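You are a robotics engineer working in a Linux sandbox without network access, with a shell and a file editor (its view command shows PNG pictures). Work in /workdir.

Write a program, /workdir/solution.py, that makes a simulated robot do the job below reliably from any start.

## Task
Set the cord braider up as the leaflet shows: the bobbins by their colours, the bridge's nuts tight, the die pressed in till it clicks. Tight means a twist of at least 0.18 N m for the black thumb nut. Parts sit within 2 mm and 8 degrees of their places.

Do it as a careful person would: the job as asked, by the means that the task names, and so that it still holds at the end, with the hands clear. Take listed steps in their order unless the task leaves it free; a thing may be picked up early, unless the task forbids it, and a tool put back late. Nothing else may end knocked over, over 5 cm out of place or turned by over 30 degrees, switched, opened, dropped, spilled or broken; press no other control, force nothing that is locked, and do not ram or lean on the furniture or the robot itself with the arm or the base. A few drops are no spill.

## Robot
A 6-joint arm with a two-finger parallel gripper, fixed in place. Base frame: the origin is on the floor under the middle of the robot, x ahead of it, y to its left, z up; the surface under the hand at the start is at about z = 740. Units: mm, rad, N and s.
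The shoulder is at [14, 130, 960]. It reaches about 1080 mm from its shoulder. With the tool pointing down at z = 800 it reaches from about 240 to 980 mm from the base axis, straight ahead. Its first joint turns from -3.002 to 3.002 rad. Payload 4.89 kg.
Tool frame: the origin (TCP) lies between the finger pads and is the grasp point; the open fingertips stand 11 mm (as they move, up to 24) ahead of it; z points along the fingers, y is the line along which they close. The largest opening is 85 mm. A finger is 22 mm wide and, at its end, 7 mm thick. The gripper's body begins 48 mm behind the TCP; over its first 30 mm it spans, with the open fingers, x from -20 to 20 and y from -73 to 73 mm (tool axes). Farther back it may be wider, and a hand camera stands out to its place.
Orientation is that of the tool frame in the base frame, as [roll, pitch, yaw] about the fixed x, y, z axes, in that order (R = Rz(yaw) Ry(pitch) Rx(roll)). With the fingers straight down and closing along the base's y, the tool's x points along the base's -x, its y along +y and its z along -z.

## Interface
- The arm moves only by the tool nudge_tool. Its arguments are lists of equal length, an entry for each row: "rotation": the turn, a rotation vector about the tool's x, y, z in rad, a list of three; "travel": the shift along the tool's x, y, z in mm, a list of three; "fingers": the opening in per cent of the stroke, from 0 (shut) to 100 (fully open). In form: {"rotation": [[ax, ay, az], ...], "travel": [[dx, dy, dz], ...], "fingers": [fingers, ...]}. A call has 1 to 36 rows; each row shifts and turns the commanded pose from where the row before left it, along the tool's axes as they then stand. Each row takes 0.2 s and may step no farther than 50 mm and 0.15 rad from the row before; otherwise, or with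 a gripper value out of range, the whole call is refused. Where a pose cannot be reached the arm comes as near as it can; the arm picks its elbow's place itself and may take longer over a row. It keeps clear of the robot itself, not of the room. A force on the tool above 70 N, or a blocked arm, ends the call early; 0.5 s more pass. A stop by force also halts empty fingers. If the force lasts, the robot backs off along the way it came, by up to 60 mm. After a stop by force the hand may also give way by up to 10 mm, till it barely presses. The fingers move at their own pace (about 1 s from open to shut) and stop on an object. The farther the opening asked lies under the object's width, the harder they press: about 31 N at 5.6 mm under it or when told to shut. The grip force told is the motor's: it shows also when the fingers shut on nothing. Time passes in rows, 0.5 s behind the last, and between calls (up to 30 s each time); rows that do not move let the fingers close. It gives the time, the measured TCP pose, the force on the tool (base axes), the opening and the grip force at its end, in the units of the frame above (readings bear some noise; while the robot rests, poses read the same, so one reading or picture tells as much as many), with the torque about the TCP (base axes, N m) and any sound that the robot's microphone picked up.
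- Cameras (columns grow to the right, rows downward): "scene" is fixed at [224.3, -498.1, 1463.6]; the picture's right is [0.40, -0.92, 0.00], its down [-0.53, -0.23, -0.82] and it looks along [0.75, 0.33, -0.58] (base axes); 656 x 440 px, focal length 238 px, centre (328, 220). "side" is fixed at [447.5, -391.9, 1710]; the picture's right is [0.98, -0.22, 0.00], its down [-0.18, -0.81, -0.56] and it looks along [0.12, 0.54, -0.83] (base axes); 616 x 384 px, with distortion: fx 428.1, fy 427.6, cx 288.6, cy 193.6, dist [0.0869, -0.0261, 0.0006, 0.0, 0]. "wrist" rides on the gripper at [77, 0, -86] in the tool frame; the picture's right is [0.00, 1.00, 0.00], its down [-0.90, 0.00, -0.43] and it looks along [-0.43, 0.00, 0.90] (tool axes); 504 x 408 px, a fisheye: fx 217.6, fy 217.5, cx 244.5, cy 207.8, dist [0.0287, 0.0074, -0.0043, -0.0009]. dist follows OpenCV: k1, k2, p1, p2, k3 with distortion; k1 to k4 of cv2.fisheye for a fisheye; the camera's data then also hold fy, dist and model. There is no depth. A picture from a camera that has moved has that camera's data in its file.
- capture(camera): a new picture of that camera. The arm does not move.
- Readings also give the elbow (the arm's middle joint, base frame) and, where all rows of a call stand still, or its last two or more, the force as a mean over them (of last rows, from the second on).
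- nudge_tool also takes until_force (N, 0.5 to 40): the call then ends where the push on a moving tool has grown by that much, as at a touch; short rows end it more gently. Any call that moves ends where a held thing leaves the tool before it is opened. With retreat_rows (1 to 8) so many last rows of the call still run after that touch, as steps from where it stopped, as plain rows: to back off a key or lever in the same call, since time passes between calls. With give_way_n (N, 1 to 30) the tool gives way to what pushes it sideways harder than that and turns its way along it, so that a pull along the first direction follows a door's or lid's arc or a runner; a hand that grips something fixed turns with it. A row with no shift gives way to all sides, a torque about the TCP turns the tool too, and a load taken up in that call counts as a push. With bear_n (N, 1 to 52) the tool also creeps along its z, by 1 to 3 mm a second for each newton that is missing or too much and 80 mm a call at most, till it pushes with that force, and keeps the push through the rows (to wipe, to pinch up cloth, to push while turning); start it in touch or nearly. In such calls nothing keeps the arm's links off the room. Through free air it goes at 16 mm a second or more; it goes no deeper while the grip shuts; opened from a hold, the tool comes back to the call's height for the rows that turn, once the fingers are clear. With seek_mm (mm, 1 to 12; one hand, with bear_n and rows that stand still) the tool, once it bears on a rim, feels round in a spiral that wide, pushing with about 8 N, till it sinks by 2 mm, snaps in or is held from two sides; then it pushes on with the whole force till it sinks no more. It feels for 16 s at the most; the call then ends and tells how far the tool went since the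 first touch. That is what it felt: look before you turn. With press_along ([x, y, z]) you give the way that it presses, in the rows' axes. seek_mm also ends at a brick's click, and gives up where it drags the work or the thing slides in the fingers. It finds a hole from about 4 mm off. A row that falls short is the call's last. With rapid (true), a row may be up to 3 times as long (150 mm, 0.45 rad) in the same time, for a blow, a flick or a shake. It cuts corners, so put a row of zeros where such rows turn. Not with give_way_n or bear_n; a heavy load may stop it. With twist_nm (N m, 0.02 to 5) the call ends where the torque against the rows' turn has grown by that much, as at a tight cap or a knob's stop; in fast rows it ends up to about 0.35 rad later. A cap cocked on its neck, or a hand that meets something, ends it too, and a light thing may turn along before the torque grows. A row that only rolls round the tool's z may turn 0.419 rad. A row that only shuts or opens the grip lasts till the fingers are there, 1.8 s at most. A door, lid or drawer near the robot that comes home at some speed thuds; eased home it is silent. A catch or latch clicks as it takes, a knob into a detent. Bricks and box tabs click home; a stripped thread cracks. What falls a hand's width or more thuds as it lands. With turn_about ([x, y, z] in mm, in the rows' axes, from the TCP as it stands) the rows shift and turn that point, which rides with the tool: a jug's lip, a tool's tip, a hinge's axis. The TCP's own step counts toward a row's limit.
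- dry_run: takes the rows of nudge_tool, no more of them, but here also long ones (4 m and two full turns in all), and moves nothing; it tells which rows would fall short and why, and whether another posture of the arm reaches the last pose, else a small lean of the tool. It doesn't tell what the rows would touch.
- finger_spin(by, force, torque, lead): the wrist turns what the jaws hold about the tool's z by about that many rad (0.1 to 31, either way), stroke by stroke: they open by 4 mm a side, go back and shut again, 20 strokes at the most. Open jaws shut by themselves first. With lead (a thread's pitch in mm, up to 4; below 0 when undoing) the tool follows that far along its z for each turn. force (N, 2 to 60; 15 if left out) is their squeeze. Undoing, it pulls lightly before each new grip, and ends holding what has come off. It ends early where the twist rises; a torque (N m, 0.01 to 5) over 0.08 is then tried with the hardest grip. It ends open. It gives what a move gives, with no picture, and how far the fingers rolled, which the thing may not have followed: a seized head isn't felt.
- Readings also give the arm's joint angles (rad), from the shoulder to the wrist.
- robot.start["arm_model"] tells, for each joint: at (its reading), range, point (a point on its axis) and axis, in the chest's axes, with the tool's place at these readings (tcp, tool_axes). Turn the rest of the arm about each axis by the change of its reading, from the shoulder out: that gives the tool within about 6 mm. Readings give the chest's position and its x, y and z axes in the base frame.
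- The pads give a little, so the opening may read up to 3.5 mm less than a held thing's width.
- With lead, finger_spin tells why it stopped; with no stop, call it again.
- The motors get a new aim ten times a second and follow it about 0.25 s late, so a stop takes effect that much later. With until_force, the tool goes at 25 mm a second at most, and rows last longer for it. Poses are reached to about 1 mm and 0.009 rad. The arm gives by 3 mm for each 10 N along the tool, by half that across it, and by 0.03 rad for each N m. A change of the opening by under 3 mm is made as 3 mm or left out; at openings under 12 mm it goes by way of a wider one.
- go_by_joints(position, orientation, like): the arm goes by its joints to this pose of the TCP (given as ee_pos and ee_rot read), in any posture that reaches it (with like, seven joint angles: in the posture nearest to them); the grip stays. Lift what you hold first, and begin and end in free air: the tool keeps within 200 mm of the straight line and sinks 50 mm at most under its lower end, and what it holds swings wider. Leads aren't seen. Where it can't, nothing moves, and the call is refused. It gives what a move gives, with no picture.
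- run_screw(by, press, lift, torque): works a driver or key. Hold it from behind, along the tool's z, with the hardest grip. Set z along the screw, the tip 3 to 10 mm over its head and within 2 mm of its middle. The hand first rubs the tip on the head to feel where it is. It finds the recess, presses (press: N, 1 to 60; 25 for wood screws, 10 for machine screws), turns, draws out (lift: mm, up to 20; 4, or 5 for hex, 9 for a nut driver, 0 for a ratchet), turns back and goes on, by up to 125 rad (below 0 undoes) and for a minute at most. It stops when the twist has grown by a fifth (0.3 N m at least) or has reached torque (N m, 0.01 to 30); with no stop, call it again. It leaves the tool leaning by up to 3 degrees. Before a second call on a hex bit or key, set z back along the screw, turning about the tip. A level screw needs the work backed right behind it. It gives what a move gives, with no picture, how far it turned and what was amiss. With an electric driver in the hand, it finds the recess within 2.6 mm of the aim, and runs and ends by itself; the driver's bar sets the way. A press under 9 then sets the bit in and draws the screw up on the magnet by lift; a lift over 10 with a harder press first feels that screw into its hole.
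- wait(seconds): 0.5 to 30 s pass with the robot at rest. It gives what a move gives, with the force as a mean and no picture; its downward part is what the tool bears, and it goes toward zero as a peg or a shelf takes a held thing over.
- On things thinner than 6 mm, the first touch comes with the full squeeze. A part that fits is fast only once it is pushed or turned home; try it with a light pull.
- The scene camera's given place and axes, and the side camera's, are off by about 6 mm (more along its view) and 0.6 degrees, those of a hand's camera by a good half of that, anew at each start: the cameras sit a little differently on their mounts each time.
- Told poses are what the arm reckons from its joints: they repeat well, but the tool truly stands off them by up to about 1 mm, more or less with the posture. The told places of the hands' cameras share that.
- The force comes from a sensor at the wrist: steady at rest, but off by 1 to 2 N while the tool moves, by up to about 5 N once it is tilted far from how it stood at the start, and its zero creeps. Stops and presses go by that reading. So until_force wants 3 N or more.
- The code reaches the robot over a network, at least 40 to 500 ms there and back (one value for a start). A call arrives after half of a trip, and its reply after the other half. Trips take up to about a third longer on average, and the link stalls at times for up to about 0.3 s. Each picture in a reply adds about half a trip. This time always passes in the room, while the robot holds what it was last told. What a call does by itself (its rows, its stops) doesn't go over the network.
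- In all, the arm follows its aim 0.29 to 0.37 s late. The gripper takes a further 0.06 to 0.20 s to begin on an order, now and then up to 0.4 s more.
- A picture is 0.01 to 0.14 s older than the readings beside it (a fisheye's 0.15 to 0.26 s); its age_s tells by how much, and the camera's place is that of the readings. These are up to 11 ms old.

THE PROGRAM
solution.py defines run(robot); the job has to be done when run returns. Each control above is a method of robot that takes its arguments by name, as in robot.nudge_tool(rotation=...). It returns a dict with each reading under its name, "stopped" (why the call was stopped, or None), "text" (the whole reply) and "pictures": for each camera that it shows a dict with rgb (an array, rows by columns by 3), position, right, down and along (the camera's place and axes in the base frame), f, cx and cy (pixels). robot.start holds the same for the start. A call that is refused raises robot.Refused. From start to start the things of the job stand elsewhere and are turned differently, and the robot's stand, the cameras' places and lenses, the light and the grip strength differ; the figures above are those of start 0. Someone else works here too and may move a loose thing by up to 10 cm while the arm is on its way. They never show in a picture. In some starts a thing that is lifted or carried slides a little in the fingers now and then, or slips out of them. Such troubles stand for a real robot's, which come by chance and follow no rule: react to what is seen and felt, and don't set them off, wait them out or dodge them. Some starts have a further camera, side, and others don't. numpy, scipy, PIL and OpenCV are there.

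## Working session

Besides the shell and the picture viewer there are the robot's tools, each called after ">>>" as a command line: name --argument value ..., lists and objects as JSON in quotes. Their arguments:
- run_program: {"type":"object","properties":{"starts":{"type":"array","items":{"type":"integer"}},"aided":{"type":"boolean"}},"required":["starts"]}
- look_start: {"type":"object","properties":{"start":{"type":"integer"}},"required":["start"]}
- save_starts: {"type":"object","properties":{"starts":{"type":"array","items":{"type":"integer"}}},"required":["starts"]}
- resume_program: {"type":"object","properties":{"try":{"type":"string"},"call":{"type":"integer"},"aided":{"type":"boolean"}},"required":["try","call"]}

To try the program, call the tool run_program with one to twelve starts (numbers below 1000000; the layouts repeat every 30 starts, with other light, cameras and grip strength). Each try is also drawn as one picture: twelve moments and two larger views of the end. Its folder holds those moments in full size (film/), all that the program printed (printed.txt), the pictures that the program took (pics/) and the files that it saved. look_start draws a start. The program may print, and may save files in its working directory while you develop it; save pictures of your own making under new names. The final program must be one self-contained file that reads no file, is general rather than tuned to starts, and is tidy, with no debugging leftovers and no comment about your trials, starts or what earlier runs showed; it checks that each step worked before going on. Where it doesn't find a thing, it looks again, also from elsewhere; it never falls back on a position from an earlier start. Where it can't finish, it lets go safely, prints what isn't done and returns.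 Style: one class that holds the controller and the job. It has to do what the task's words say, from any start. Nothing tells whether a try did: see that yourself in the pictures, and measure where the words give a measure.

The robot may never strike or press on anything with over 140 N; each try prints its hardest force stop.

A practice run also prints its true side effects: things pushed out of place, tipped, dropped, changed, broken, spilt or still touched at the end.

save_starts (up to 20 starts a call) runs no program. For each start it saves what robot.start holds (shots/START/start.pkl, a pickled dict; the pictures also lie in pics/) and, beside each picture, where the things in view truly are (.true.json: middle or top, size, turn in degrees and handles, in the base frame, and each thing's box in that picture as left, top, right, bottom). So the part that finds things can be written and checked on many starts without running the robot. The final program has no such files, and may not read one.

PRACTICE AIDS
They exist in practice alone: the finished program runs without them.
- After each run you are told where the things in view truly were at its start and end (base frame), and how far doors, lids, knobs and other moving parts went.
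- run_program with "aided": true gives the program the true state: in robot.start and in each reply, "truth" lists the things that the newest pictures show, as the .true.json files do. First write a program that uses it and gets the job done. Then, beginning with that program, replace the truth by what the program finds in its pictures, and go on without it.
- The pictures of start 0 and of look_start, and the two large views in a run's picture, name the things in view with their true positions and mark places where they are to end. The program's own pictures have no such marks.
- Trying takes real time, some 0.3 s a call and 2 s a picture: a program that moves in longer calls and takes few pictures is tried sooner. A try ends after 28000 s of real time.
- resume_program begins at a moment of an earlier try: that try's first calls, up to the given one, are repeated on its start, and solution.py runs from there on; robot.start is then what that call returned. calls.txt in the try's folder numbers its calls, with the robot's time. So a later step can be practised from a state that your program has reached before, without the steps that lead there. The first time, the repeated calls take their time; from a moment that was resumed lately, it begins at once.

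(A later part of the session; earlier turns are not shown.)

```bash
cd /workdir && sed -n 1,420p b_job.py
```

```text
# ---------------------------------------------------------------- the job

# Camera places over the bench: x, y, z, heading and pitch under the horizon in degrees.
MIDDLE_VIEW = (-130, 0, 1090, 0, 64.5)
LEFT_VIEWS = [(-150, 230, 1070, 0, 64.5), (-10, 270, 1070, -40, 66), (-10, 130, 1090, 50, 64.5)]
RIGHT_VIEWS = [(-30, -190, 1080, 70, 64.5), (-120, -230, 1040, 0, 64.5)]
LEAFLET_VIEWS = [(-150, -60, 1010, 0, 38), (40, -90, 1010, 0, 52)]
SPARE_VIEWS = [(-20, -120, 1070, -45, 64.5), (60, 150, 1080, 10, 64.5), (-300, 150, 1070, 0, 70),
               (-300, -150, 1070, 0, 70)]
BRAIDER_VIEWS = [(-70, -100, 1070, 50, 64.5), (-70, 100, 1070, -50, 64.5)]

COUNTS = dict({colour: 2 for colour in COLOURS}, bridge=1, nut=2, die=1)
OPEN, PER_CENT = 85.0, 1 / .86
MATCH = .5          # least support for a part to count as seen
TRIES = 16          # handlings of one part before giving up
APPROACH = 65.0     # the hand comes and leaves this far along its axis
THREAD = 6.0        # a nut screws down this far
TWIST = .25         # N m for a tight nut


class BraiderSetup:
    """Drives the arm through the leaflet's steps. A step that goes amiss raises RuntimeError."""

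    def __init__(self, robot):
        self.robot = robot
        self.opening, self.heard = OPEN, ''
        self.note(robot.start)
        self.aim = self.tool
        self.shoulder = np.array(robot.start['chest position']) + 60 * np.array(robot.start['chest axes'][0])
        self.mount, self.cast = np.eye(4), None
        self.bench, self.furniture = None, {}
        self.loose, self.seated, self.held = [], [], None
        self.views = []

    # ------------------------------------------------------------ moving

    def note(self, reply):
        self.tool = frame(reply['ee_pos'], Rotation.from_euler('xyz', reply['ee_rot']).as_matrix())
        self.width, self.roll = reply['gripper_width'], reply['joint angles'][-1]
        self.heard += str(reply.get('heard') or '')
        return reply

    def nudge(self, turns, shifts, **options):
        """Runs rows and tells why they stopped, if they did."""
        fingers = 0.0 if self.held else min(100.0, self.opening * PER_CENT + 1.2 * (self.opening == OPEN))
        reply = self.note(self.robot.nudge_tool(
            rotation=np.asarray(turns, float).tolist(), travel=np.asarray(shifts, float).tolist(),
            fingers=[fingers] * len(turns), **options))
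        if self.held and (self.width < self.held.width - 8 or 'left the tool' in (reply['stopped'] or '')):
            kind, self.held, self.aim = self.held.kind, None, self.tool
            raise RuntimeError(f'the {kind} part is not in the fingers')
        return reply['stopped']

    def stay(self, **options):
        stopped = self.nudge([np.zeros(3)] * (2 if options else 1), [np.zeros(3)] * (2 if options else 1), **options)
        if options:
            self.aim = self.tool
        return stopped

    def follow(self, path, **options):
        for first in range(0, len(path), 36):
            poses = np.concatenate([self.aim[None], path[first:first + 36]])
            steps = np.linalg.inv(poses[:-1]) @ poses[1:]
            stopped = self.nudge(Rotation.from_matrix(steps[:, :3, :3]).as_rotvec(), steps[:, :3, 3], **options)
            self.aim = self.tool if stopped else poses[-1]
            if stopped:
                return stopped
        return None

    def line(self, goal, **options):
        return self.follow(between(self.aim, goal, self.shoulder), **options)

    def line_up(self, goal):
        """Goes to a pose in free air and takes out what the arm stands off it."""
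        for _ in range(2):
            self.aim = self.tool
            self.line(goal)
            if apart(self.tool, goal) < .7 and abs(self.tool - goal)[:3, :3].max() < .005:
                break

    def set_opening(self, opening):
        self.held, self.opening = None, opening
        self.stay()

    def travel(self, goal, opening=None):
        """Goes to a pose by the lowest way that keeps clear of everything known."""
        self.aim = self.tool
        opening = self.opening if opening is None else opening
        path = self.route(goal, opening)
        if path is None:
            raise RuntimeError('no clear way for the arm')
        split = len(path) // 2 if opening != self.opening else 0
        stopped = self.follow(path[:split])
        self.opening = opening
        stopped = stopped or self.follow(path[split:])
        if stopped or apart(self.tool, goal) > 8:
            raise RuntimeError(f'the arm stopped on its way ({stopped})')

    # ------------------------------------------------------------ planning

    def on_bench(self, pose):
        """A pose's place in the bench frame."""
        return carry(np.linalg.inv(self.bench), pose[:3, 3])

    def on_braider(self, pose):
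        return math.hypot(*self.on_bench(pose)[:2]) < 135 and pose[2, 3] > BASE_TOP

    def spindles(self):
        """The spindles' places on the floor, counterclockwise from the leaflet's side."""
        angles = np.radians(22.5 + 45 * np.arange(8))
        return self.bench @ frame(SPINDLE_RING * np.c_[np.cos(angles), np.sin(angles), 0 * angles])

    def obstacles(self, without=()):
        """Everything known as solids, the table first."""
        bench = self.bench
        solids = [block(bench, (-900, -1500, 0), (900, 900, TABLE)),
                  block(bench, (-1500, WALL_Y, 0), (900, 900, 2500)),
                  block(bench, (-160, -900, TABLE), (400, NEIGHBOUR_Y + 7, 778)),
                  block(bench, (-60, -900, TABLE), (400, NEIGHBOUR_Y - 15, 830)),
                  block(bench, (170, -900, TABLE), (400, NEIGHBOUR_Y, 1010)),
                  block(bench, (-110, -135, TABLE), (110, 135, BASE_TOP)), rod(bench, 105, TABLE, DISC)]
        for side in (-1, 1):
            solids += [rod(bench, 7, TABLE, SHOULDER, 0, side * POST_Y),
                       rod(bench, 3, SHOULDER - 6, STUD_TOP, 0, side * POST_Y)]
            solids += [rod(bench, 11, TABLE - 17, TABLE + 5, x, side * 143) for x in (-75, 75)]
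        for spindle in self.spindles():
            solids += [rod(spindle, 11, DISC - 10, CARRIER_TOP), rod(spindle, 4, DISC, SPINDLE_TOP)]
        for name, pose in self.furniture.items():
            if name == 'leaflet':
                solids.append(block(pose, (-160, -215, -80), (155, 215, 4)))
            elif name == 'bobbin_board':
                solids += solids_of(name, pose) + [rod(pose, 4, 0, 18, *peg)
                                                   for peg in lattice((-99, -33, 33, 99), (-32, 32))]
            else:
                solids += solids_of(name, pose) + [block(pose, (39, -45, 0), (71, -13, 14))]
                solids += [block(pose, (x - 8, 9, 0), (x + 8, 45, 14)) for x in (-65, 65)]
        if 'leaflet' not in self.furniture:
            solids.append(block(bench @ self.leaflet_guess(150, 0), (-160, -350, -80), (155, 350, 4)))
        for part in self.loose + self.seated:
            if not any(part is other for other in without):
                solids += solids_of(part.kind, part.pose)
        return solids

    def room(self, tools, opening, solids, laden=False):
        """The gap that arm and hand keep at each tool pose; negative where they touch or can't reach."""
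        spheres = hand_spheres(opening)
        if laden:
            spheres = np.r_[spheres, spheres_of(solids_of(self.held.kind, self.held.grip))]
        arm = posture(tools, self.shoulder)
        room = np.where((arm.spare > 0) & (abs(arm.roll) < 2.95), 0.0, -99.0)
        for some in (spheres[::-7], spheres):
            able = room > -7
            if able.any():
                room[able] = gaps(np.concatenate([carry(tools[able], some[:, :3]), arm.centres[able]], 1),
                                  np.r_[some[:, 3], arm.radii], solids)
        return room

    def way_round(self, start, goal):
        """Points that lead a carried part round the braider's front to the side of its seat."""
        if not self.held or self.held.kind == 'bridge' or self.on_braider(start) or not self.on_braider(goal):
            return []
        first, last = (np.clip(math.atan2(y, -x), -2, 2) for x, y, _ in map(self.on_bench, (start, goal)))
        angles = np.linspace(first, first if self.held.kind == 'die' else last, 8)
        return carry(self.bench, np.c_[-185 * np.cos(angles), 185 * np.sin(angles),
                                       np.linspace(start[2, 3], goal[2, 3], 8)])

    def route(self, goal, opening):
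        """Tool poses from here to a goal, or None."""
        start, home, solids = self.aim, carry(self.bench, (-200, 0, 0)), self.obstacles()
        opening = self.held.width if self.held else max(opening, self.opening)

        def raised(pose, height, pull):
            toward = (home - pose[:3, 3]) * (1, 1, 0)
            return shifted(pose, Z * max(height - pose[2, 3], 0) + unit(toward) * min(pull, np.linalg.norm(toward)))

        ends = np.minimum(self.room(np.array([start, goal]), opening, solids, bool(self.held)), 15)
        best = (-6.0, None)
        for backs, pulls, detour, height in itertools.product(
                ((0, 0), (70, 0), (0, 70)), ((0, 0), (70, 70), (180, 0), (0, 180), (180, 180), (500, 500)),
                (True, False) if self.held else (False,), (0, 870, 910, 950, 990, 1040, 1100)):
            out, over = backed(start, backs[0]), backed(goal, backs[1])
            corners = [start, out, raised(out, height, pulls[0]), raised(over, height, pulls[1]), over, goal]
            legs = [between(a, b, self.shoulder, self.way_round(a, b) if detour else [])
                    for a, b in zip(corners, corners[1:]) if abs(a - b).max() > 1e-6] or [goal[None]]
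            path = np.concatenate([np.concatenate([leg, leg[-1:]]) for leg in legs])[:-1]
            halves = shifted(path, (np.concatenate([start[None], path[:-1]]) - path)[:, :3, 3] / 2)
            checked = np.concatenate([path, halves])
            needed = np.minimum.reduce([end + .1 * np.linalg.norm((checked - pose)[:, :3, 3], axis=1)
                                        for end, pose in zip(ends, (start, goal))])
            slack = (self.room(checked, opening, solids, bool(self.held)) - np.minimum(needed, 15)).min()
            if slack > -1:
                return path
            if slack > best[0]:
                best = (slack, path)
        return best[1]

    def choose(self, tools, costs, room_of):
        """Index of the tool pose with the least cost, counting scant room as a cost; None if none is free."""
        arm = posture(tools, self.shoulder)
        costs = costs + .6 * np.maximum(abs(arm.roll) - 1.6, 0) + .05 * np.maximum(25 - arm.spare, 0)
        order = np.argsort(costs)
        order = order[((arm.spare > 0) & (abs(arm.roll) < 2.9) & np.isfinite(costs))[order]]
        best, best_cost = None, math.inf
        for first in range(0, len(order), 120):
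            batch = order[first:first + 120]
            if costs[batch[0]] >= best_cost:
                break
            room = room_of(batch)
            total = np.where(room > 0, costs[batch] + 6 * np.exp(-np.maximum(room, 0) / 3), math.inf)
            if total.min() < best_cost:
                best, best_cost = batch[total.argmin()], total.min()
        return best

    def least_room(self, stages):
        """The least room for each of some hand moves over their stages (tool poses, opening, solids)."""
        room = self.room(*stages[0])
        for tools, opening, solids in stages[1:]:
            free = room > 0
            if free.any():
                room[free] = np.minimum(room[free], self.room(tools[free], opening, solids))
        return room

    def work_room(self, tools, width, opening, solids, lift):
        """Least room while the hand comes along its axis, shuts or opens, and rises by a lift."""
        return self.least_room([(backed(tools, back), opening, solids) for back in (0, 20, 40, APPROACH)]
                               + [(shifted(tools, Z * lift * share), width, solids) for share in (0, .5, 1)])

    def plan_grasp(self, part, without=()):
        """The best way to take a part, as if some others were gone; None if the hand has no room."""
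        kind, solids = part.kind, self.obstacles([part, *without])
        if kind == 'bridge':
            pose = part.pose @ frame(axes=turn(X * math.pi * (part.pose[2, 2] < 0)))
            families = [(bridge_grips(), 11, (0,)), (bridge_grips(), 6, (0,))]
        else:
            lean = lean_of(part.pose[:3, 2] * (-1 if kind in COLOURS and part.pose[2, 2] < 0 else 1))
            pose = frame(part.pose[:3, 3], turn(lean) @ turn(Z * math.atan2(-lean[0], lean[1])))
            families = [(side_grips(kind, 7.5), 11, (0,)), (side_grips(kind, 2.5), 6, (0,))]
            families += [(end_grips(), spare, (0,)) for spare in (11, 6) if kind in COLOURS]
            families += [(side_grips(kind, 5), 12, (-.3, -.17, .17, .3))]
        pinned = tilt_of(pose) < 25 and kind in COLOURS
        lifts = [SPINDLE_TOP - CARRIER_TOP + 8] if pinned and self.on_braider(pose) else [50, 20 if pinned else 6]
        for ((grips, costs, tilts, width), spare, skews), lift in itertools.product(families, lifts):
            pad = frame(Z * (fingertip(width) - 8))
            skewed = pad @ frame(axes=turn(np.outer(skews, X))) @ np.linalg.inv(pad)
            tools = (pose @ grips[:, None] @ skewed).reshape(-1, 4, 4)
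            lean = 180 - tilt_of(tools)
            costs = (np.add.outer(costs, 10 * np.abs(skews)).ravel() + (lean / 35) ** 2 + 6 * abs(tools[:, 2, 1])
                     + np.where((lean > 75) | (abs(tools[:, 2, 1]) > .8), math.inf, 0))
            best = self.choose(tools, costs, lambda i: self.work_room(tools[i], width, width + spare, solids, lift))
            if best is not None:
                return Record(part=part, pose=pose, tool=tools[best], grip=np.linalg.inv(grips[best // len(skews)]),
                              width=width, opening=width + spare, lift=lift, tilt=tilts[best // len(skews)])
        return None

    def plan_put(self, places, lift, costs=0.0):
        """The best of some poses for the held part that the hand can bring it to from above."""
        tools, solids = places @ np.linalg.inv(self.held.grip), self.obstacles()
        width, swing = self.held.width, np.linalg.norm((tools - self.tool)[:, :3, :3], axis=(1, 2))
        best = self.choose(tools, costs + .4 * swing, lambda i: self.work_room(tools[i], width, width + 11, solids, lift))
        return None if best is None else places[best]

    def plan_push(self, part):
        """First and last tool pose of a push with the shut fingers that gets a part into the open."""
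        count, random = 6000, np.random.default_rng(len(self.loose) + int(part.pose[0, 3] * 10) % 997)
        body, others = spheres_of(solids_of(part.kind, part.pose)), self.obstacles([part])
        bottom, radius = (body[:, 2] - body[:, 3]).min(), body[0, 3]
        walls = [s for s in others if s.pose[2, 3] + abs(s.pose[2, :3]) @ s.half > bottom + 4]
        ways = turn(np.outer(random.uniform(0, 2 * math.pi, count), Z))
        runs, moves = random.uniform(12, 45, (count, 1)), ways[:, :, 0]
        tips = body[random.integers(len(body), size=count), :3] + np.einsum('nij,nj->ni', ways, random.uniform(
            (-radius - 22, -.6 * radius, -.6 * radius), (-radius / 2 - 7, .6 * radius, .7 * radius), (count, 3)))
        axes = (turn(random.normal(0, .4, (count, 3)) * (1, 1, 0)) @ ways
                @ turn(np.outer(random.integers(4, size=count) * math.pi / 2, Z)) @ DOWN)
        firsts = backed(frame(tips, axes), fingertip(0))
        lasts = shifted(firsts, moves * (runs + 8))
        squeeze = np.min([gaps(body[:, :3] + (moves * runs * share)[:, None], body[:, 3], walls, 5)
                          for share in (.3, .6, 1)], 0) - min(gaps(body[None, :, :3], body[:, 3], walls)[0], 0)
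        ends = part.pose[:3, 3] + moves * runs
        costs = (-gaps(ends[:, None], np.zeros(1), walls, 60) / 4 + np.maximum(-squeeze, 0) + runs[:, 0] / 30
                 + (tips[:, 2] - part.pose[2, 3]) / 10 + np.linalg.norm(ends - self.shoulder, axis=1) / 15)
        solids = self.obstacles()
        best = self.choose(firsts, costs, lambda i: self.least_room(
            [(backed(firsts[i], back), 0, solids) for back in (0, 15, 35, APPROACH)]
            + [(tools, 0, others) for tools in (lasts[i], (firsts[i] + lasts[i]) / 2, backed(lasts[i], 40))]))
        return None if best is None else (firsts[best], lasts[best])

    # ------------------------------------------------------------ looking

    def look(self):
        """A settled picture from the wrist camera."""
        self.note(self.robot.wait(seconds=.5))
        reply = self.robot.capture(camera='wrist')
        self.heard += str(reply.get('heard') or '')
        view = make_view(reply['pictures']['wrist'])
        view.tool, view.pose, view.cast = self.tool, view.told @ self.mount, self.cast
        mask_hand(view, self.tool, self.width)
        return view

    def tool_for_camera(self, position, heading, pitch):
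        """The tool pose that puts the camera at a point, with heading on the bench and pitch in degrees."""
        camera = np.array([77.0, 0, -86])
        axes = self.bench[:3, :3] @ turn(Z * math.radians(heading)) @ turn(Y * math.radians(pitch - 64.5)) @ DOWN
        return frame(position - axes @ camera, axes)

    def tour(self, stations):
        """Pictures from those of the stations that the arm can take up."""
        views = []
        for *place, heading, pitch in stations:
            tools = np.array([self.tool_for_camera(carry(self.bench, np.add(place, (back, 0, 0))), heading * share, pitch)
                              for back in (0, -50, -100) for share in (1, .6)])
            free = np.flatnonzero(self.room(tools, OPEN, self.obstacles()) > 10)
            if len(free):
                self.travel(tools[free[0]], OPEN)
                views.append(self.look())
        return views

    def spot_braider(self, pictures):
        """Score and rough bench frame from the braider's green base."""
        best, pitch, corner = (-1.0, None), 5.0, np.array([-500.0, -1200.0])
        xs, ys = np.arange(corner[0], 1250, pitch), np.arange(corner[1], 1200, pitch)
        points = lattice(xs, ys, [BASE_TOP - 4]).reshape(len(xs), len(ys), 3)
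        for view in map(make_view, pictures):
            ahead = (points - view.pose[:3, 3]) @ view.pose[:3, 2] > 100
            green = sample(likeness(view, 'green'), project(view, points)) * ahead
            score, place, yaw = find_rectangle(green, pitch, (220, 270), 105)
            place = np.r_[place + corner, 0]
            if score > best[0]:
                best = score, frame(place, turn(Z * (yaw + math.pi * (turn(Z * yaw)[:, 0] @ place < 0))))
        return best

    def find_braider(self):
        """Finds the braider, calibrates the wrist camera on it, and keeps the pictures of the bench."""
        pictures, start = self.robot.start['pictures'].values(), self.tool
        for swing in (0, .5, -.5, 1, -1):
            if swing:
                about = frame(self.shoulder) @ frame(axes=turn(Z * swing)) @ frame(-self.shoulder)
                self.line(about @ start)
                pictures = [self.robot.capture(camera=name)['pictures'][name] for name in ('wrist', 'scene')]
            score, self.bench = self.spot_braider(pictures)
            views = self.tour([MIDDLE_VIEW]) if score > .15 else []
            score, disc = lock_disc(views[0], shifted(self.bench, Z * DISC), 45, 10) if views else (0, None)
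            if score > .18:
                self.bench = shifted(disc, -Z * DISC)
                views = self.tour(LEFT_VIEWS[::-1]) + views + self.tour(RIGHT_VIEWS + LEAFLET_VIEWS)
                disc, mount, misfit = calibrate(views, disc)
                if misfit < .4:
                    self.bench, self.mount, self.views = shifted(disc, -Z * disc[2, 3]), mount, views
                    self.take_cast()
                    return
            if views:
                self.travel(start)
        raise RuntimeError('the braider was not found')

    def take_cast(self):
        """Takes the camera's colour cast from the bare table in front of the braider."""
        points = carry(self.bench, lattice(np.arange(-300, -130, 10), np.arange(-150, 150, 10), [TABLE]))[None]
        logs = np.concatenate([np.log(sample(view.rgb, pixels)[sample(view.clear, pixels) > .9] + 4)
                               for view in self.views for pixels in [project(view, points)]])
        self.cast = np.median(logs - logs.mean(1, keepdims=True), 0)
        for view in self.views:
            view.cast = self.cast

    @staticmethod
    def leaflet_guess(x, y):
        """The leaflet's pose on the bench, with its lower edge's middle at x, y."""
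        return frame((x, y, TABLE), turn(-Y * LEAFLET_LEAN)) @ frame(X * SHAPES['leaflet'].size[0] / 2)

    def find_furniture(self):
        """Finds the two boards that the parts are kept on, and the leaflet."""
        for name, y_range in (('bobbin_board', (100, WALL_Y)), ('bridge_board', (NEIGHBOUR_Y + 10, -100))):
            pitch, size = 3.0, SHAPES[name].size
            xs, ys = np.arange(-450, 330, pitch), np.arange(*y_range, pitch)
            points = carry(self.bench, lattice(xs, ys, [TABLE + size[2]])).reshape(len(xs), len(ys), 3)
            _, place, yaw = find_rectangle(paint_map(self.views, PAINT[name], points), pitch, size[:2])
            yaw = (yaw + math.pi / 2) % math.pi - math.pi / 2
            pose = self.bench @ frame((xs[0] + place[0], ys[0] + place[1], TABLE + size[2] / 2), turn(Z * yaw))
            views = best_views(self.views, pose[:3, 3], 3)
            if views:
                pose = refine(views, name, pose, freedom([5 * X, 5 * Y], [.03 * Z]), (6, 3, 1.5, .5))[0]
                if support(views, name, pose) > .25:
                    self.furniture[name] = pose
        views = self.views[-2:] + self.views[:3]
        guesses = self.bench @ np.array([self.leaflet_guess(x, y) for x, y in
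                                         lattice(np.arange(130, 220, 6), np.arange(-200, 200, 8))])
        pose = guesses[merit(views, 'leaflet', guesses, 8).argmax()]
        self.furniture['leaflet'] = refine(views, 'leaflet', pose, freedom([6 * X, 6 * Y], [.03 * Z]), (8, 4, 2))[0]

    def read_leaflet(self):
        """The colour for each spindle, from the leaflet's picture of the braider from above."""
        views, pose = self.views[-1:], self.furniture['leaflet'] @ frame((-103, -101, 0))
        for distance in (210, 170, 240, None):
            pose = refine(views, 'plan', pose, freedom(5 * pose[:3, :2].T), (4, 2, 1))[0]
            angles = np.radians(22.5 + 45 * np.arange(8))
            spots = (23 * np.c_[np.cos(angles), np.sin(angles), 0 * angles])[:, None] + lattice((-1, 1), (-1, 1), [0])
            logs = np.log(sample(balance(views[0])[0], project(views[0], carry(pose, spots))).mean(1))
            hues = -np.diff(logs, axis=1)
            hues -= np.array(HUES['paper'][:2])
            misfit = np.array([np.linalg.norm(hues - .6 * np.array(HUES[colour][:2]), axis=1) for colour in COLOURS])
            pattern = misfit.argmin(0)
            if (np.bincount(pattern, minlength=4) == 2).all():
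                return [COLOURS[i] for i in pattern]
            if distance:
                place = self.on_bench(pose) + distance * np.array([-.6, 0, .8])
                views = self.tour([(*place, 0, 52)]) or views
        raise RuntimeError('the leaflet could not be read')

    def unhidden(self, views, point, without=()):
        """The views without what posts, spindles and known parts hide at a point."""
        slender = [s for s in self.obstacles(without) if np.sort(s.half)[1] < 16 and apart(s.pose, frame(point)) < 250
                   and gaps(point[None, None], np.zeros(1), [s])[0] > 1]
        return [shaded(view, spheres_of(slender), point) for view in views] if slender else views

    def missing(self, kind):
        return COUNTS[kind] - sum(part.kind == kind for part in self.loose + self.seated)

    def search_bridge(self):
        xs, ys = np.arange(-400, 300, 6.0), np.arange(NEIGHBOUR_Y - 20, WALL_Y, 6.0)
        points = carry(self.bench, lattice(np.arange(TABLE + 6, STUD_TOP + 20, 7), xs, ys)[:, [1, 2, 0]])
```

```bash
cd /workdir && sed -n 421,834p b_job.py
```

```text
        paint = paint_map(self.views, 'bridge', points.reshape(-1, len(ys), 3)).ravel()
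        points = points[np.argsort(-paint)[:250]]
        views = best_views(self.views, np.median(points, 0), 4)
        if len(views) > 1:
            pose = fit_bridge(views, points)
            if support(views, 'bridge', pose) > MATCH:
                self.loose.append(Record(kind='bridge', pose=pose, checked=True))

    def search(self, kind, everywhere):
        """Adds the loose turned parts of a kind that the kept pictures show."""
        bobbin, missing = kind in COLOURS, self.missing(kind)
        xs, ys = np.arange(-480, 340, 4.0), np.arange(NEIGHBOUR_Y - 120 * everywhere, WALL_Y - 12, 4.0)
        zs = np.arange(755, 890 if everywhere else 780, 11) if bobbin else np.arange(749, 920 if everywhere else 760, 8)
        points = carry(self.bench, lattice(zs, xs, ys)[:, [1, 2, 0]])
        taken = [solid for part in self.loose + self.seated for solid in solids_of(part.kind, part.pose)]
        views = [shaded(view, spheres_of(taken)) for view in self.views] if taken and everywhere else self.views
        size = 2.2 if bobbin else 1.3
        maps = [paint_map(views, kind, layer) for layer in points.reshape(len(zs), len(xs), len(ys), 3)]
        peaks = np.ravel([cv2.GaussianBlur(m, (0, 0), size) - .8 * cv2.GaussianBlur(m, (0, 0), 3 * size) for m in maps])
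        points, peaks = points[peaks > .12], peaks[peaks > .12]
        borne = (points[:, 2] < 800) | (np.linalg.norm((points - self.bench[:3, 3])[:, :2], axis=1) < 150)
        points, peaks = points[borne], peaks[borne]
        taken += [block(self.furniture['leaflet'], (-175, -222, -150), (155, 222, 8)),
                  block(self.bench, (-112, -137, 0), (112, 137, BASE_TOP if everywhere else 900))]
        found = []
        for _ in range(missing + 3 + 3 * everywhere):
            free = gaps(points[:, None], np.zeros(1), taken) > 5 if len(points) else np.zeros(0, bool)
            points, peaks, taken = points[free], peaks[free], []
            if not len(points) or sum(match > MATCH + .12 for match, _ in found) >= missing:
                break
            point = points[peaks.argmax()]
            taken.append(rod(frame(point), 12, -30, 30))
            views = best_views(self.unhidden(self.views, point), point, 4)
            if len(views) > 1:
                pose = fit_part(views, kind, point)
                match = support(views, kind, pose)
                if match > MATCH and all(apart(pose, other) > 18 for other in [
                        *(part.pose for part in self.loose + self.seated), *(fit[1] for fit in found)]):
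                    found.append((match, pose))
                    taken.append(rod(pose, SHAPES[kind].radius + 8, SHAPES[kind].low - 8, SHAPES[kind].high + 8))
        self.loose += [Record(kind=kind, pose=pose, checked=bobbin and tilt_of(pose) < 1, match=match)
                       for match, pose in sorted(found, key=lambda fit: -fit[0])[:missing]]

    def take_stock(self):
        """Finds all loose parts in the kept pictures, and looks from more places for any that are missing."""
        self.loose = []
        for everywhere, stations in ((False, []), (True, BRAIDER_VIEWS), (True, SPARE_VIEWS)):
            if any(map(self.missing, COUNTS)):
                self.views += self.tour(stations)
            for kind in filter(self.missing, COUNTS):
                if kind == 'bridge':
                    self.search_bridge()
                else:
                    self.search(kind, everywhere)

    def look_round(self):
        self.views = self.tour(LEFT_VIEWS[::-1] + [MIDDLE_VIEW] + RIGHT_VIEWS)
        self.take_stock()

    def inspect(self, part):
        """Looks at a turned part closely from up to three sides and fits its pose anew."""
        middle, solids, views = part.pose[:3, 3], self.obstacles(), []
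        headings, pitches, distances = lattice(np.arange(-180, 180, 15), (45, 55, 64.5, 78), (170, 210, 260)).T
        sights = np.c_[np.cos(np.radians(headings)), np.sin(np.radians(headings)), -np.tan(np.radians(pitches))]
        sights = unit(sights) @ self.bench[:3, :3].T
        tools = np.array([self.tool_for_camera(middle - d * s, h, p)
                          for d, s, h, p in zip(distances, sights, headings, pitches)])
        lines = middle - sights[:, None] * np.arange(20, 170, 10)[:, None]
        costs = (np.maximum(10 - gaps(lines, np.zeros(15), self.obstacles([part])), 0) / 2
                 + (distances - 170) / 40 + abs(pitches - 45) / 20)
        for _ in range(3):
            swing = np.linalg.norm((tools - self.tool)[:, :3, :3], axis=(1, 2))
            best = self.choose(tools, costs + .4 * swing, lambda i: self.room(tools[i], OPEN, solids) - 8)
            if best is None:
                break
            self.travel(tools[best], OPEN)
            views.append(self.look())
            costs = costs + 3 * np.maximum(np.cos(np.radians(headings - headings[best])), 0) ** 2
        part.checked = True
        if views:
            views = self.unhidden(views, middle, [part])
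            part.pose = fit_part(views, part.kind, middle)
            if support(views, part.kind, part.pose) < MATCH - .05:
                raise RuntimeError(f'the {part.kind} part is not where it was')

    def sees(self, kind, pose, without=()):
        """A part's pose as a new picture shows it near the given one, or None if it isn't there."""
        views = self.unhidden([self.look()], pose[:3, 3], without)
        shifts = 2 * turn(lean_of(unit(views[0].pose[:3, 3] - pose[:3, 3])))[:, :2].T
        fit = refine(views, kind, pose, freedom(shifts, [.01 * Z] * (kind == 'bridge')))[0]
        match = support(views, kind, fit)
        return fit if match > MATCH - .12 and apart(fit, pose) < 5 else None

    def check_grip(self):
        """Measures how far the held part has slid in the fingers; tells whether that is much."""
        view, held = self.look(), self.held
        pose, (x, y, z) = self.tool @ held.grip, self.tool[:3, :3].T
        downs = unit(np.array([-Z + y[2] * y, self.tool[:3, :3] @ held.down]))
        slides = np.arange(-1.5, 26 if held.kind in COLOURS else 10, .5)
        poses = shifted(pose, (downs[:, None] * slides[:, None]).reshape(-1, 3))
        fit = poses[(merit([view], held.kind, poses, 1) - np.tile(abs(slides), 2) / 4).argmax()]
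        if held.kind == 'bridge':
            fit = refine([view], 'bridge', fit, freedom([x], [.04 * y]), (2, 1, .5))[0]
        held.grip = np.linalg.inv(self.tool) @ fit
        return apart(fit, pose) > 4 or fit[:3, 2] @ pose[:3, 2] < math.cos(.06)

    # ------------------------------------------------------------ handling

    def pick(self, grasp):
        """Takes a loose part and lifts it."""
        part = grasp.part
        self.travel(backed(grasp.tool, APPROACH), grasp.opening)
        pose = self.sees(part.kind, grasp.pose, [part])
        if pose is None:
            raise RuntimeError(f'the {part.kind} part is not where it was')
        tool = pose @ np.linalg.inv(grasp.pose) @ grasp.tool
        self.line_up(backed(tool, 32))
        if self.line(tool, until_force=6) and apart(self.tool, tool) > 3:
            raise RuntimeError(f'the hand met something over the {part.kind} part')
        self.loose = [other for other in self.loose if other is not part]
        grip = shifted(grasp.grip, carry(np.linalg.inv(self.tool), tool[:3, 3]) * (1, 0, 1))
        self.held = Record(kind=part.kind, width=grasp.width, grip=grip, down=-tool[2, :3] * (1, 0, 1))
        self.stay()
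        if self.width > grasp.width + 4:
            raise RuntimeError(f'the {part.kind} part is askew in the fingers')
        stopped = self.line(shifted(self.aim, Z * grasp.lift), until_force=20)
        if stopped or grasp.lift < 50 and self.line(backed(self.aim, APPROACH), until_force=20):
            self.let_go()
            raise RuntimeError(f'the {part.kind} part is caught')

    def poses_for(self, position, tilt=0.0):
        """Poses at a place for the held part, turned all ways about the vertical, the fingers side by side."""
        grip, headings = self.held.grip, turn(np.outer(np.radians(np.arange(0, 360, 10)), Z))
        pitch = math.atan2(grip[0, 2], -grip[2, 2])
        if self.held.kind in COLOURS and abs(pitch) > math.pi / 2:
            pitch -= math.copysign(math.pi, pitch)
        lean = 0.0 if abs(grip[1, 2]) > .7 else pitch - math.copysign(math.radians(tilt), pitch)
        return frame(position, headings @ turn(Y * np.clip(lean, -1.3, 1.3)) @ DOWN @ grip[:3, :3])

    def height_over(self, place):
        return (self.tool @ self.held.grip)[2, 3] - place[2, 3]

    def lower(self, place, force=4):
        """Lowers the held part toward a place till it touches; gives how far over the place it then is."""
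        self.line(shifted(place @ np.linalg.inv(self.held.grip), -4 * Z), until_force=force)
        return self.height_over(place)

    def feel_in(self, place, force):
        """Feels the held part onto its pin or into its hole; gives how far over the place it then is."""
        self.stay(bear_n=force, seek_mm=4, press_along=(-self.tool[2, :3]).tolist())
        return self.height_over(place)

    def let_go(self):
        self.set_opening(self.held.width + 11)
        self.line(backed(self.aim, APPROACH))

    def set_down(self, tilt):
        """Sets the held part on a free spot of the table, to be taken anew."""
        kind = self.held.kind
        self.check_grip()
        spots = carry(self.bench, lattice((-180, -220, -260), np.arange(-200, 250, 40), [TABLE + 45]))
        free = gaps(spots[:, None], np.zeros(1), self.obstacles()[1:], 80)
        costs = np.linalg.norm(spots - self.tool[:3, 3], axis=1) / 200 + (80 - free) / 10
        places = np.concatenate([self.poses_for(spot, tilt) for spot in spots[np.argsort(costs)[:6]]])
        places[:, 2, 3] = TABLE + (-SHAPES[kind].low if kind == 'bridge' else reach_down(kind, places))
        costs = np.repeat(np.sort(costs)[:6], len(places) // 6)
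        if kind == 'bridge':
            costs = costs + 20 * abs(places[:, :3, 0] @ self.bench[:3, 0])
        place = next(filter(np.any, (self.plan_put(shifted(places, Z * rise), 40, costs) for rise in (2, 8, 16))), None)
        if place is None:
            raise RuntimeError(f'there is no spot for the {kind} part')
        self.travel(shifted(place, 25 * Z) @ np.linalg.inv(self.held.grip))
        self.lower(shifted(place, -16 * Z), 3)
        pose = self.tool @ self.held.grip
        self.let_go()
        part = Record(kind=kind, pose=pose, checked=False)
        self.loose.append(part)
        if tilt == 0:
            level = turn(-lean_of(pose[:3, 2] * np.sign(pose[2, 2]))) @ pose[:3, :3]
            pose, views = frame(np.r_[pose[:2, 3], TABLE - SHAPES[kind].low], level), [self.look()]
            pose = refine(views, kind, pose, freedom([2 * X, 2 * Y], [.02 * Z] * (kind == 'bridge')))[0]
            if support(views, kind, pose) > MATCH + .1 or kind == 'bridge':
                part.pose, part.checked = pose, True

    def make_way(self, part):
        """Gives the hand room at a part: moves a loose one that is in the way, or pushes the part free."""
        others = [other for other in self.loose if other is not part]
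        wanted = self.plan_grasp(part, others) if others else None
        for other in others if wanted else []:
            solids = solids_of(other.kind, other.pose)
            if self.work_room(wanted.tool[None], wanted.width, wanted.opening, solids, wanted.lift)[0] < 1:
                grasp = self.plan_grasp(other)
                if grasp:
                    self.pick(grasp)
                    return self.set_down(grasp.tilt)
        push = self.plan_push(part)
        if push is None:
            raise RuntimeError(f'the hand has no room at the {part.kind} part')
        first, last = push
        self.travel(backed(first, APPROACH), 0)
        self.line_up(backed(first, 32))
        if not self.line(first, until_force=6) or apart(self.tool, first) < 5:
            self.line(last, until_force=12)
        self.line(backed(self.aim, 40), until_force=12)
        self.loose = others
        return self.look_round()

    def recover(self):
        """Leaves the hand empty and in free air."""
        self.aim = self.tool
        with contextlib.suppress(RuntimeError):
            if self.held:
                self.line(shifted(self.aim, Z * 30), until_force=10)
                self.set_down(0)
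        with contextlib.suppress(RuntimeError):
            if self.held:
                self.line(shifted(self.aim, Z * (TABLE - self.aim[2, 3])), until_force=4)
                self.let_go()
        if self.room(self.tool[None], self.opening, self.obstacles())[0] < 12:
            self.line(backed(self.aim, 45), until_force=15)

    # ------------------------------------------------------------ seating

    def hover(self, seat, lift):
        """Brings the held part over its seat; gives its pose in the seat, or None if the hand has no room."""
        for _ in range(3):
            places = self.poses_for(seat[:3, 3])
            if self.held.kind == 'bridge':
                level = frame(axes=turn(X * math.pi * (places[0, 2, 2] < 0)))
                places = seat @ frame(axes=turn(np.outer((0, math.pi), Z))) @ level
            place = self.plan_put(places, lift + 8)
            if place is None:
                return None
            self.travel(shifted(place, Z * (lift + 8)) @ np.linalg.inv(self.held.grip))
            if not self.check_grip():
                break
        self.line_up(shifted(place, Z * lift) @ np.linalg.inv(self.held.grip))
        return place

    def insert(self, seat, depth, offsets=((0, 0), (0, 0))):
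        """Lowers the held part by a depth onto its pins or into its hole; tells whether it went."""
        kind = self.held.kind
        for x, y in offsets:
            place = self.hover(shifted(seat, self.bench[:3, :3] @ (x, y, 0)), depth + 6)
            if place is None:
                return False
            enough = min(depth / 2, 20 if kind in COLOURS else 6)
            if self.lower(place, 5) < enough or kind != 'bridge' and self.feel_in(place, 7) < enough:
                return True
            self.line(shifted(self.aim, Z * (depth + 14 - self.height_over(place))))
        return False

    def place(self, kind, seat):
        """Brings the held part into its seat and lets it go; tells whether that worked."""
        if kind == 'nut':
            if not self.insert(shifted(seat, Z * THREAD), 8):
                return False
            rows = max(1, min(10, int((2.9 - self.roll) / .3)))
            self.nudge([.3 * Z] * rows, [np.zeros(3)] * rows, bear_n=5)
            self.aim = self.tool
            self.set_opening(self.held.width + 11)
            return True
        if kind == 'die':
            placed = self.insert(seat, 6)
            if placed:
                self.stay(bear_n=24)
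        elif kind == 'bridge':
            placed = self.insert(seat, STUD_TOP - SHOULDER, ((0, 0), (0, 0), (0, 1.5), (0, -1.5), (1.5, 0), (-1.5, 0)))
        else:
            placed = self.insert(seat, SPINDLE_TOP - CARRIER_TOP)
        if placed:
            self.let_go()
        return placed

    def go_over(self, point, opening):
        """Brings the upright hand to where its fingertips are just over a point."""
        tools = frame(point + Z * (fingertip(opening) + 12), turn(np.outer(np.radians(np.arange(0, 360, 10)), Z)) @ DOWN)
        solids, swing = self.obstacles(), np.linalg.norm((tools - self.tool)[:, :3, :3], axis=(1, 2))
        best = self.choose(tools, swing, lambda i: self.room(tools[i], opening, solids))
        if best is None:
            raise RuntimeError('the hand has no room over the bridge')
        self.travel(tools[best], opening)
        self.line_up(tools[best])

    def tighten(self, seat):
        """Screws down the nut that stands on a stud till the twist has risen."""
        shape = SHAPES['nut']
        if np.linalg.norm((self.tool - seat)[:2, 3]) > 4 or self.tool[2, 3] > seat[2, 3] + 45:
            self.go_over(seat[:3, 3] + Z * (shape.high + THREAD), 2 * shape.radius + 11)
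        self.line(frame(np.r_[self.aim[:2, 3], seat[2, 3] + shape.high + fingertip(2 * shape.radius) - 5.5],
                        self.aim[:3, :3]), until_force=6)
        stopped = None
        for _ in range(4):
            stopped = stopped or self.note(self.robot.finger_spin(by=31, lead=1, torque=TWIST, force=15))['stopped']
        self.aim = self.tool
        self.line(backed(self.aim, APPROACH))
        if 'twist' not in (stopped or ''):
            raise RuntimeError(f'the nut did not come tight ({stopped})')

    def press_home(self, seat):
        """Presses the die with the shut fingertips, unless its click has been heard."""
        for force in (30, 40):
            if not self.clicked():
                self.go_over(seat[:3, 3] + Z * (SHAPES['die'].high + 8), 0)
                self.line(shifted(self.aim, -Z * 24), until_force=5)
                if self.tool[2, 3] - fingertip(0) < seat[2, 3] + SHAPES['die'].high + 4:
                    self.stay(bear_n=force)
                self.line(backed(self.aim, APPROACH))
        if not self.clicked():
            raise RuntimeError('the die did not click')

    def clicked(self):
        return 'snap' in self.heard or 'click' in self.heard

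    def fetch(self, kind, seat):
        """Does one handling that gets a part of a kind nearer to its seat; tells whether it is in."""
        parts = sorted((part for part in self.loose if part.kind == kind), key=lambda part: (
            not self.on_braider(part.pose), not part.checked, apart(part.pose, self.tool)))
        if not parts:
            raise RuntimeError(f'no {kind} part was found')
        for part in parts[:1] if self.on_braider(parts[0].pose) else parts:
            if not part.checked:
                self.inspect(part)
            off = part.pose[:3, 3] - seat[:3, 3] - Z * THREAD / 2 * (kind == 'nut')
            if math.hypot(*off[:2]) < 3 and abs(off[2]) < (6 if kind == 'nut' else 3.5):
                self.loose = [other for other in self.loose if other is not part]
                return True
            grasp = self.plan_grasp(part)
            if grasp:
                self.pick(grasp)
                square = kind in COLOURS or kind == 'bridge' or self.held.grip[2, 2] < -.995
                if grasp.tilt == 0 and square and self.place(kind, seat):
                    if kind != 'nut' and self.sees(kind, seat) is None:
                        raise RuntimeError(f'the {kind} part is not in its seat')
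                    return True
                self.set_down(min(grasp.tilt, 90))
                return False
        self.make_way(parts[0])
        return False

    def fit(self, kind, seat):
        """Gets one part of a kind home in its seat, looking round anew whenever something goes amiss."""
        lost, self.heard = False, ''
        for _ in range(TRIES):
            try:
                if lost:
                    self.recover()
                    self.look_round()
                lost = False
                if self.fetch(kind, seat):
                    if kind == 'nut':
                        self.tighten(seat)
                    if kind == 'die':
                        self.press_home(seat)
                    self.seated.append(Record(kind=kind, pose=seat))
                    return
            except (RuntimeError, self.robot.Refused) as trouble:
                print('Trying again:', trouble)
                lost = True
        raise RuntimeError(f'the {kind} part could not be fitted')

    def review(self):
        """Looks over the braider; a part that isn't in its seat counts as loose again."""
        views, seated = self.tour([MIDDLE_VIEW] + BRAIDER_VIEWS), []
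        for part in self.seated:
            shown = self.unhidden(views, part.pose[:3, 3], [part])
            fit = refine(shown, part.kind, part.pose, freedom([X, Y]), (1, .5))[0]
            match = support(shown, part.kind, fit)
            seated += [part] * (match > MATCH - .2)
        if len(seated) < len(self.seated):
            self.seated = seated
            self.look_round()

    # ------------------------------------------------------------ the leaflet's steps

    def steps(self, pattern):
        """The leaflet's steps in their order: each part's kind and its pose when fitted."""
        bobbins = [(colour, shifted(spindle, Z * (CARRIER_TOP - BOBBIN.low))) for colour in COLOURS
                   for spindle, wanted in zip(self.spindles(), pattern) if wanted == colour]
        top = SHOULDER + SHAPES['bridge'].size[2]
        return (bobbins + [('bridge', self.bench @ frame(Z * (SHOULDER + top) / 2, turn(Z * math.pi / 2)))]
                + [('nut', self.bench @ frame((0, y, top - SHAPES['nut'].low))) for y in (-POST_Y, POST_Y)]
                + [('die', self.bench @ frame(Z * (top - SHAPES['die'].steps[0][1])))])

    def work_through(self, steps):
        """Does those of the steps that aren't done, till a look over the braider shows them all done."""
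        for attempt in range(4):
            left = [(kind, seat) for kind, seat in steps if not any(part.pose is seat for part in self.seated)]
            if not left:
                return
            for kind, seat in left if attempt < 3 else []:
                self.fit(kind, seat)
            self.review()
        raise RuntimeError('parts do not stay in their seats')

    def run(self):
        try:
            self.find_braider()
            self.find_furniture()
            steps = self.steps(self.read_leaflet())
            self.take_stock()
            self.work_through([step for step in steps if step[0] in COLOURS])
            self.work_through(steps)
            print('The braider is set up.')
        except (RuntimeError, self.robot.Refused) as trouble:
            left = [kind for kind, count in COUNTS.items()
                    for _ in range(count - sum(part.kind == kind for part in self.seated))]
            print(f'Stopped: {trouble}. Not fitted: {", ".join(left) or "nothing"}.')
            if self.bench is not None:
                self.recover()


def run(robot):
    BraiderSetup(robot).run()
```

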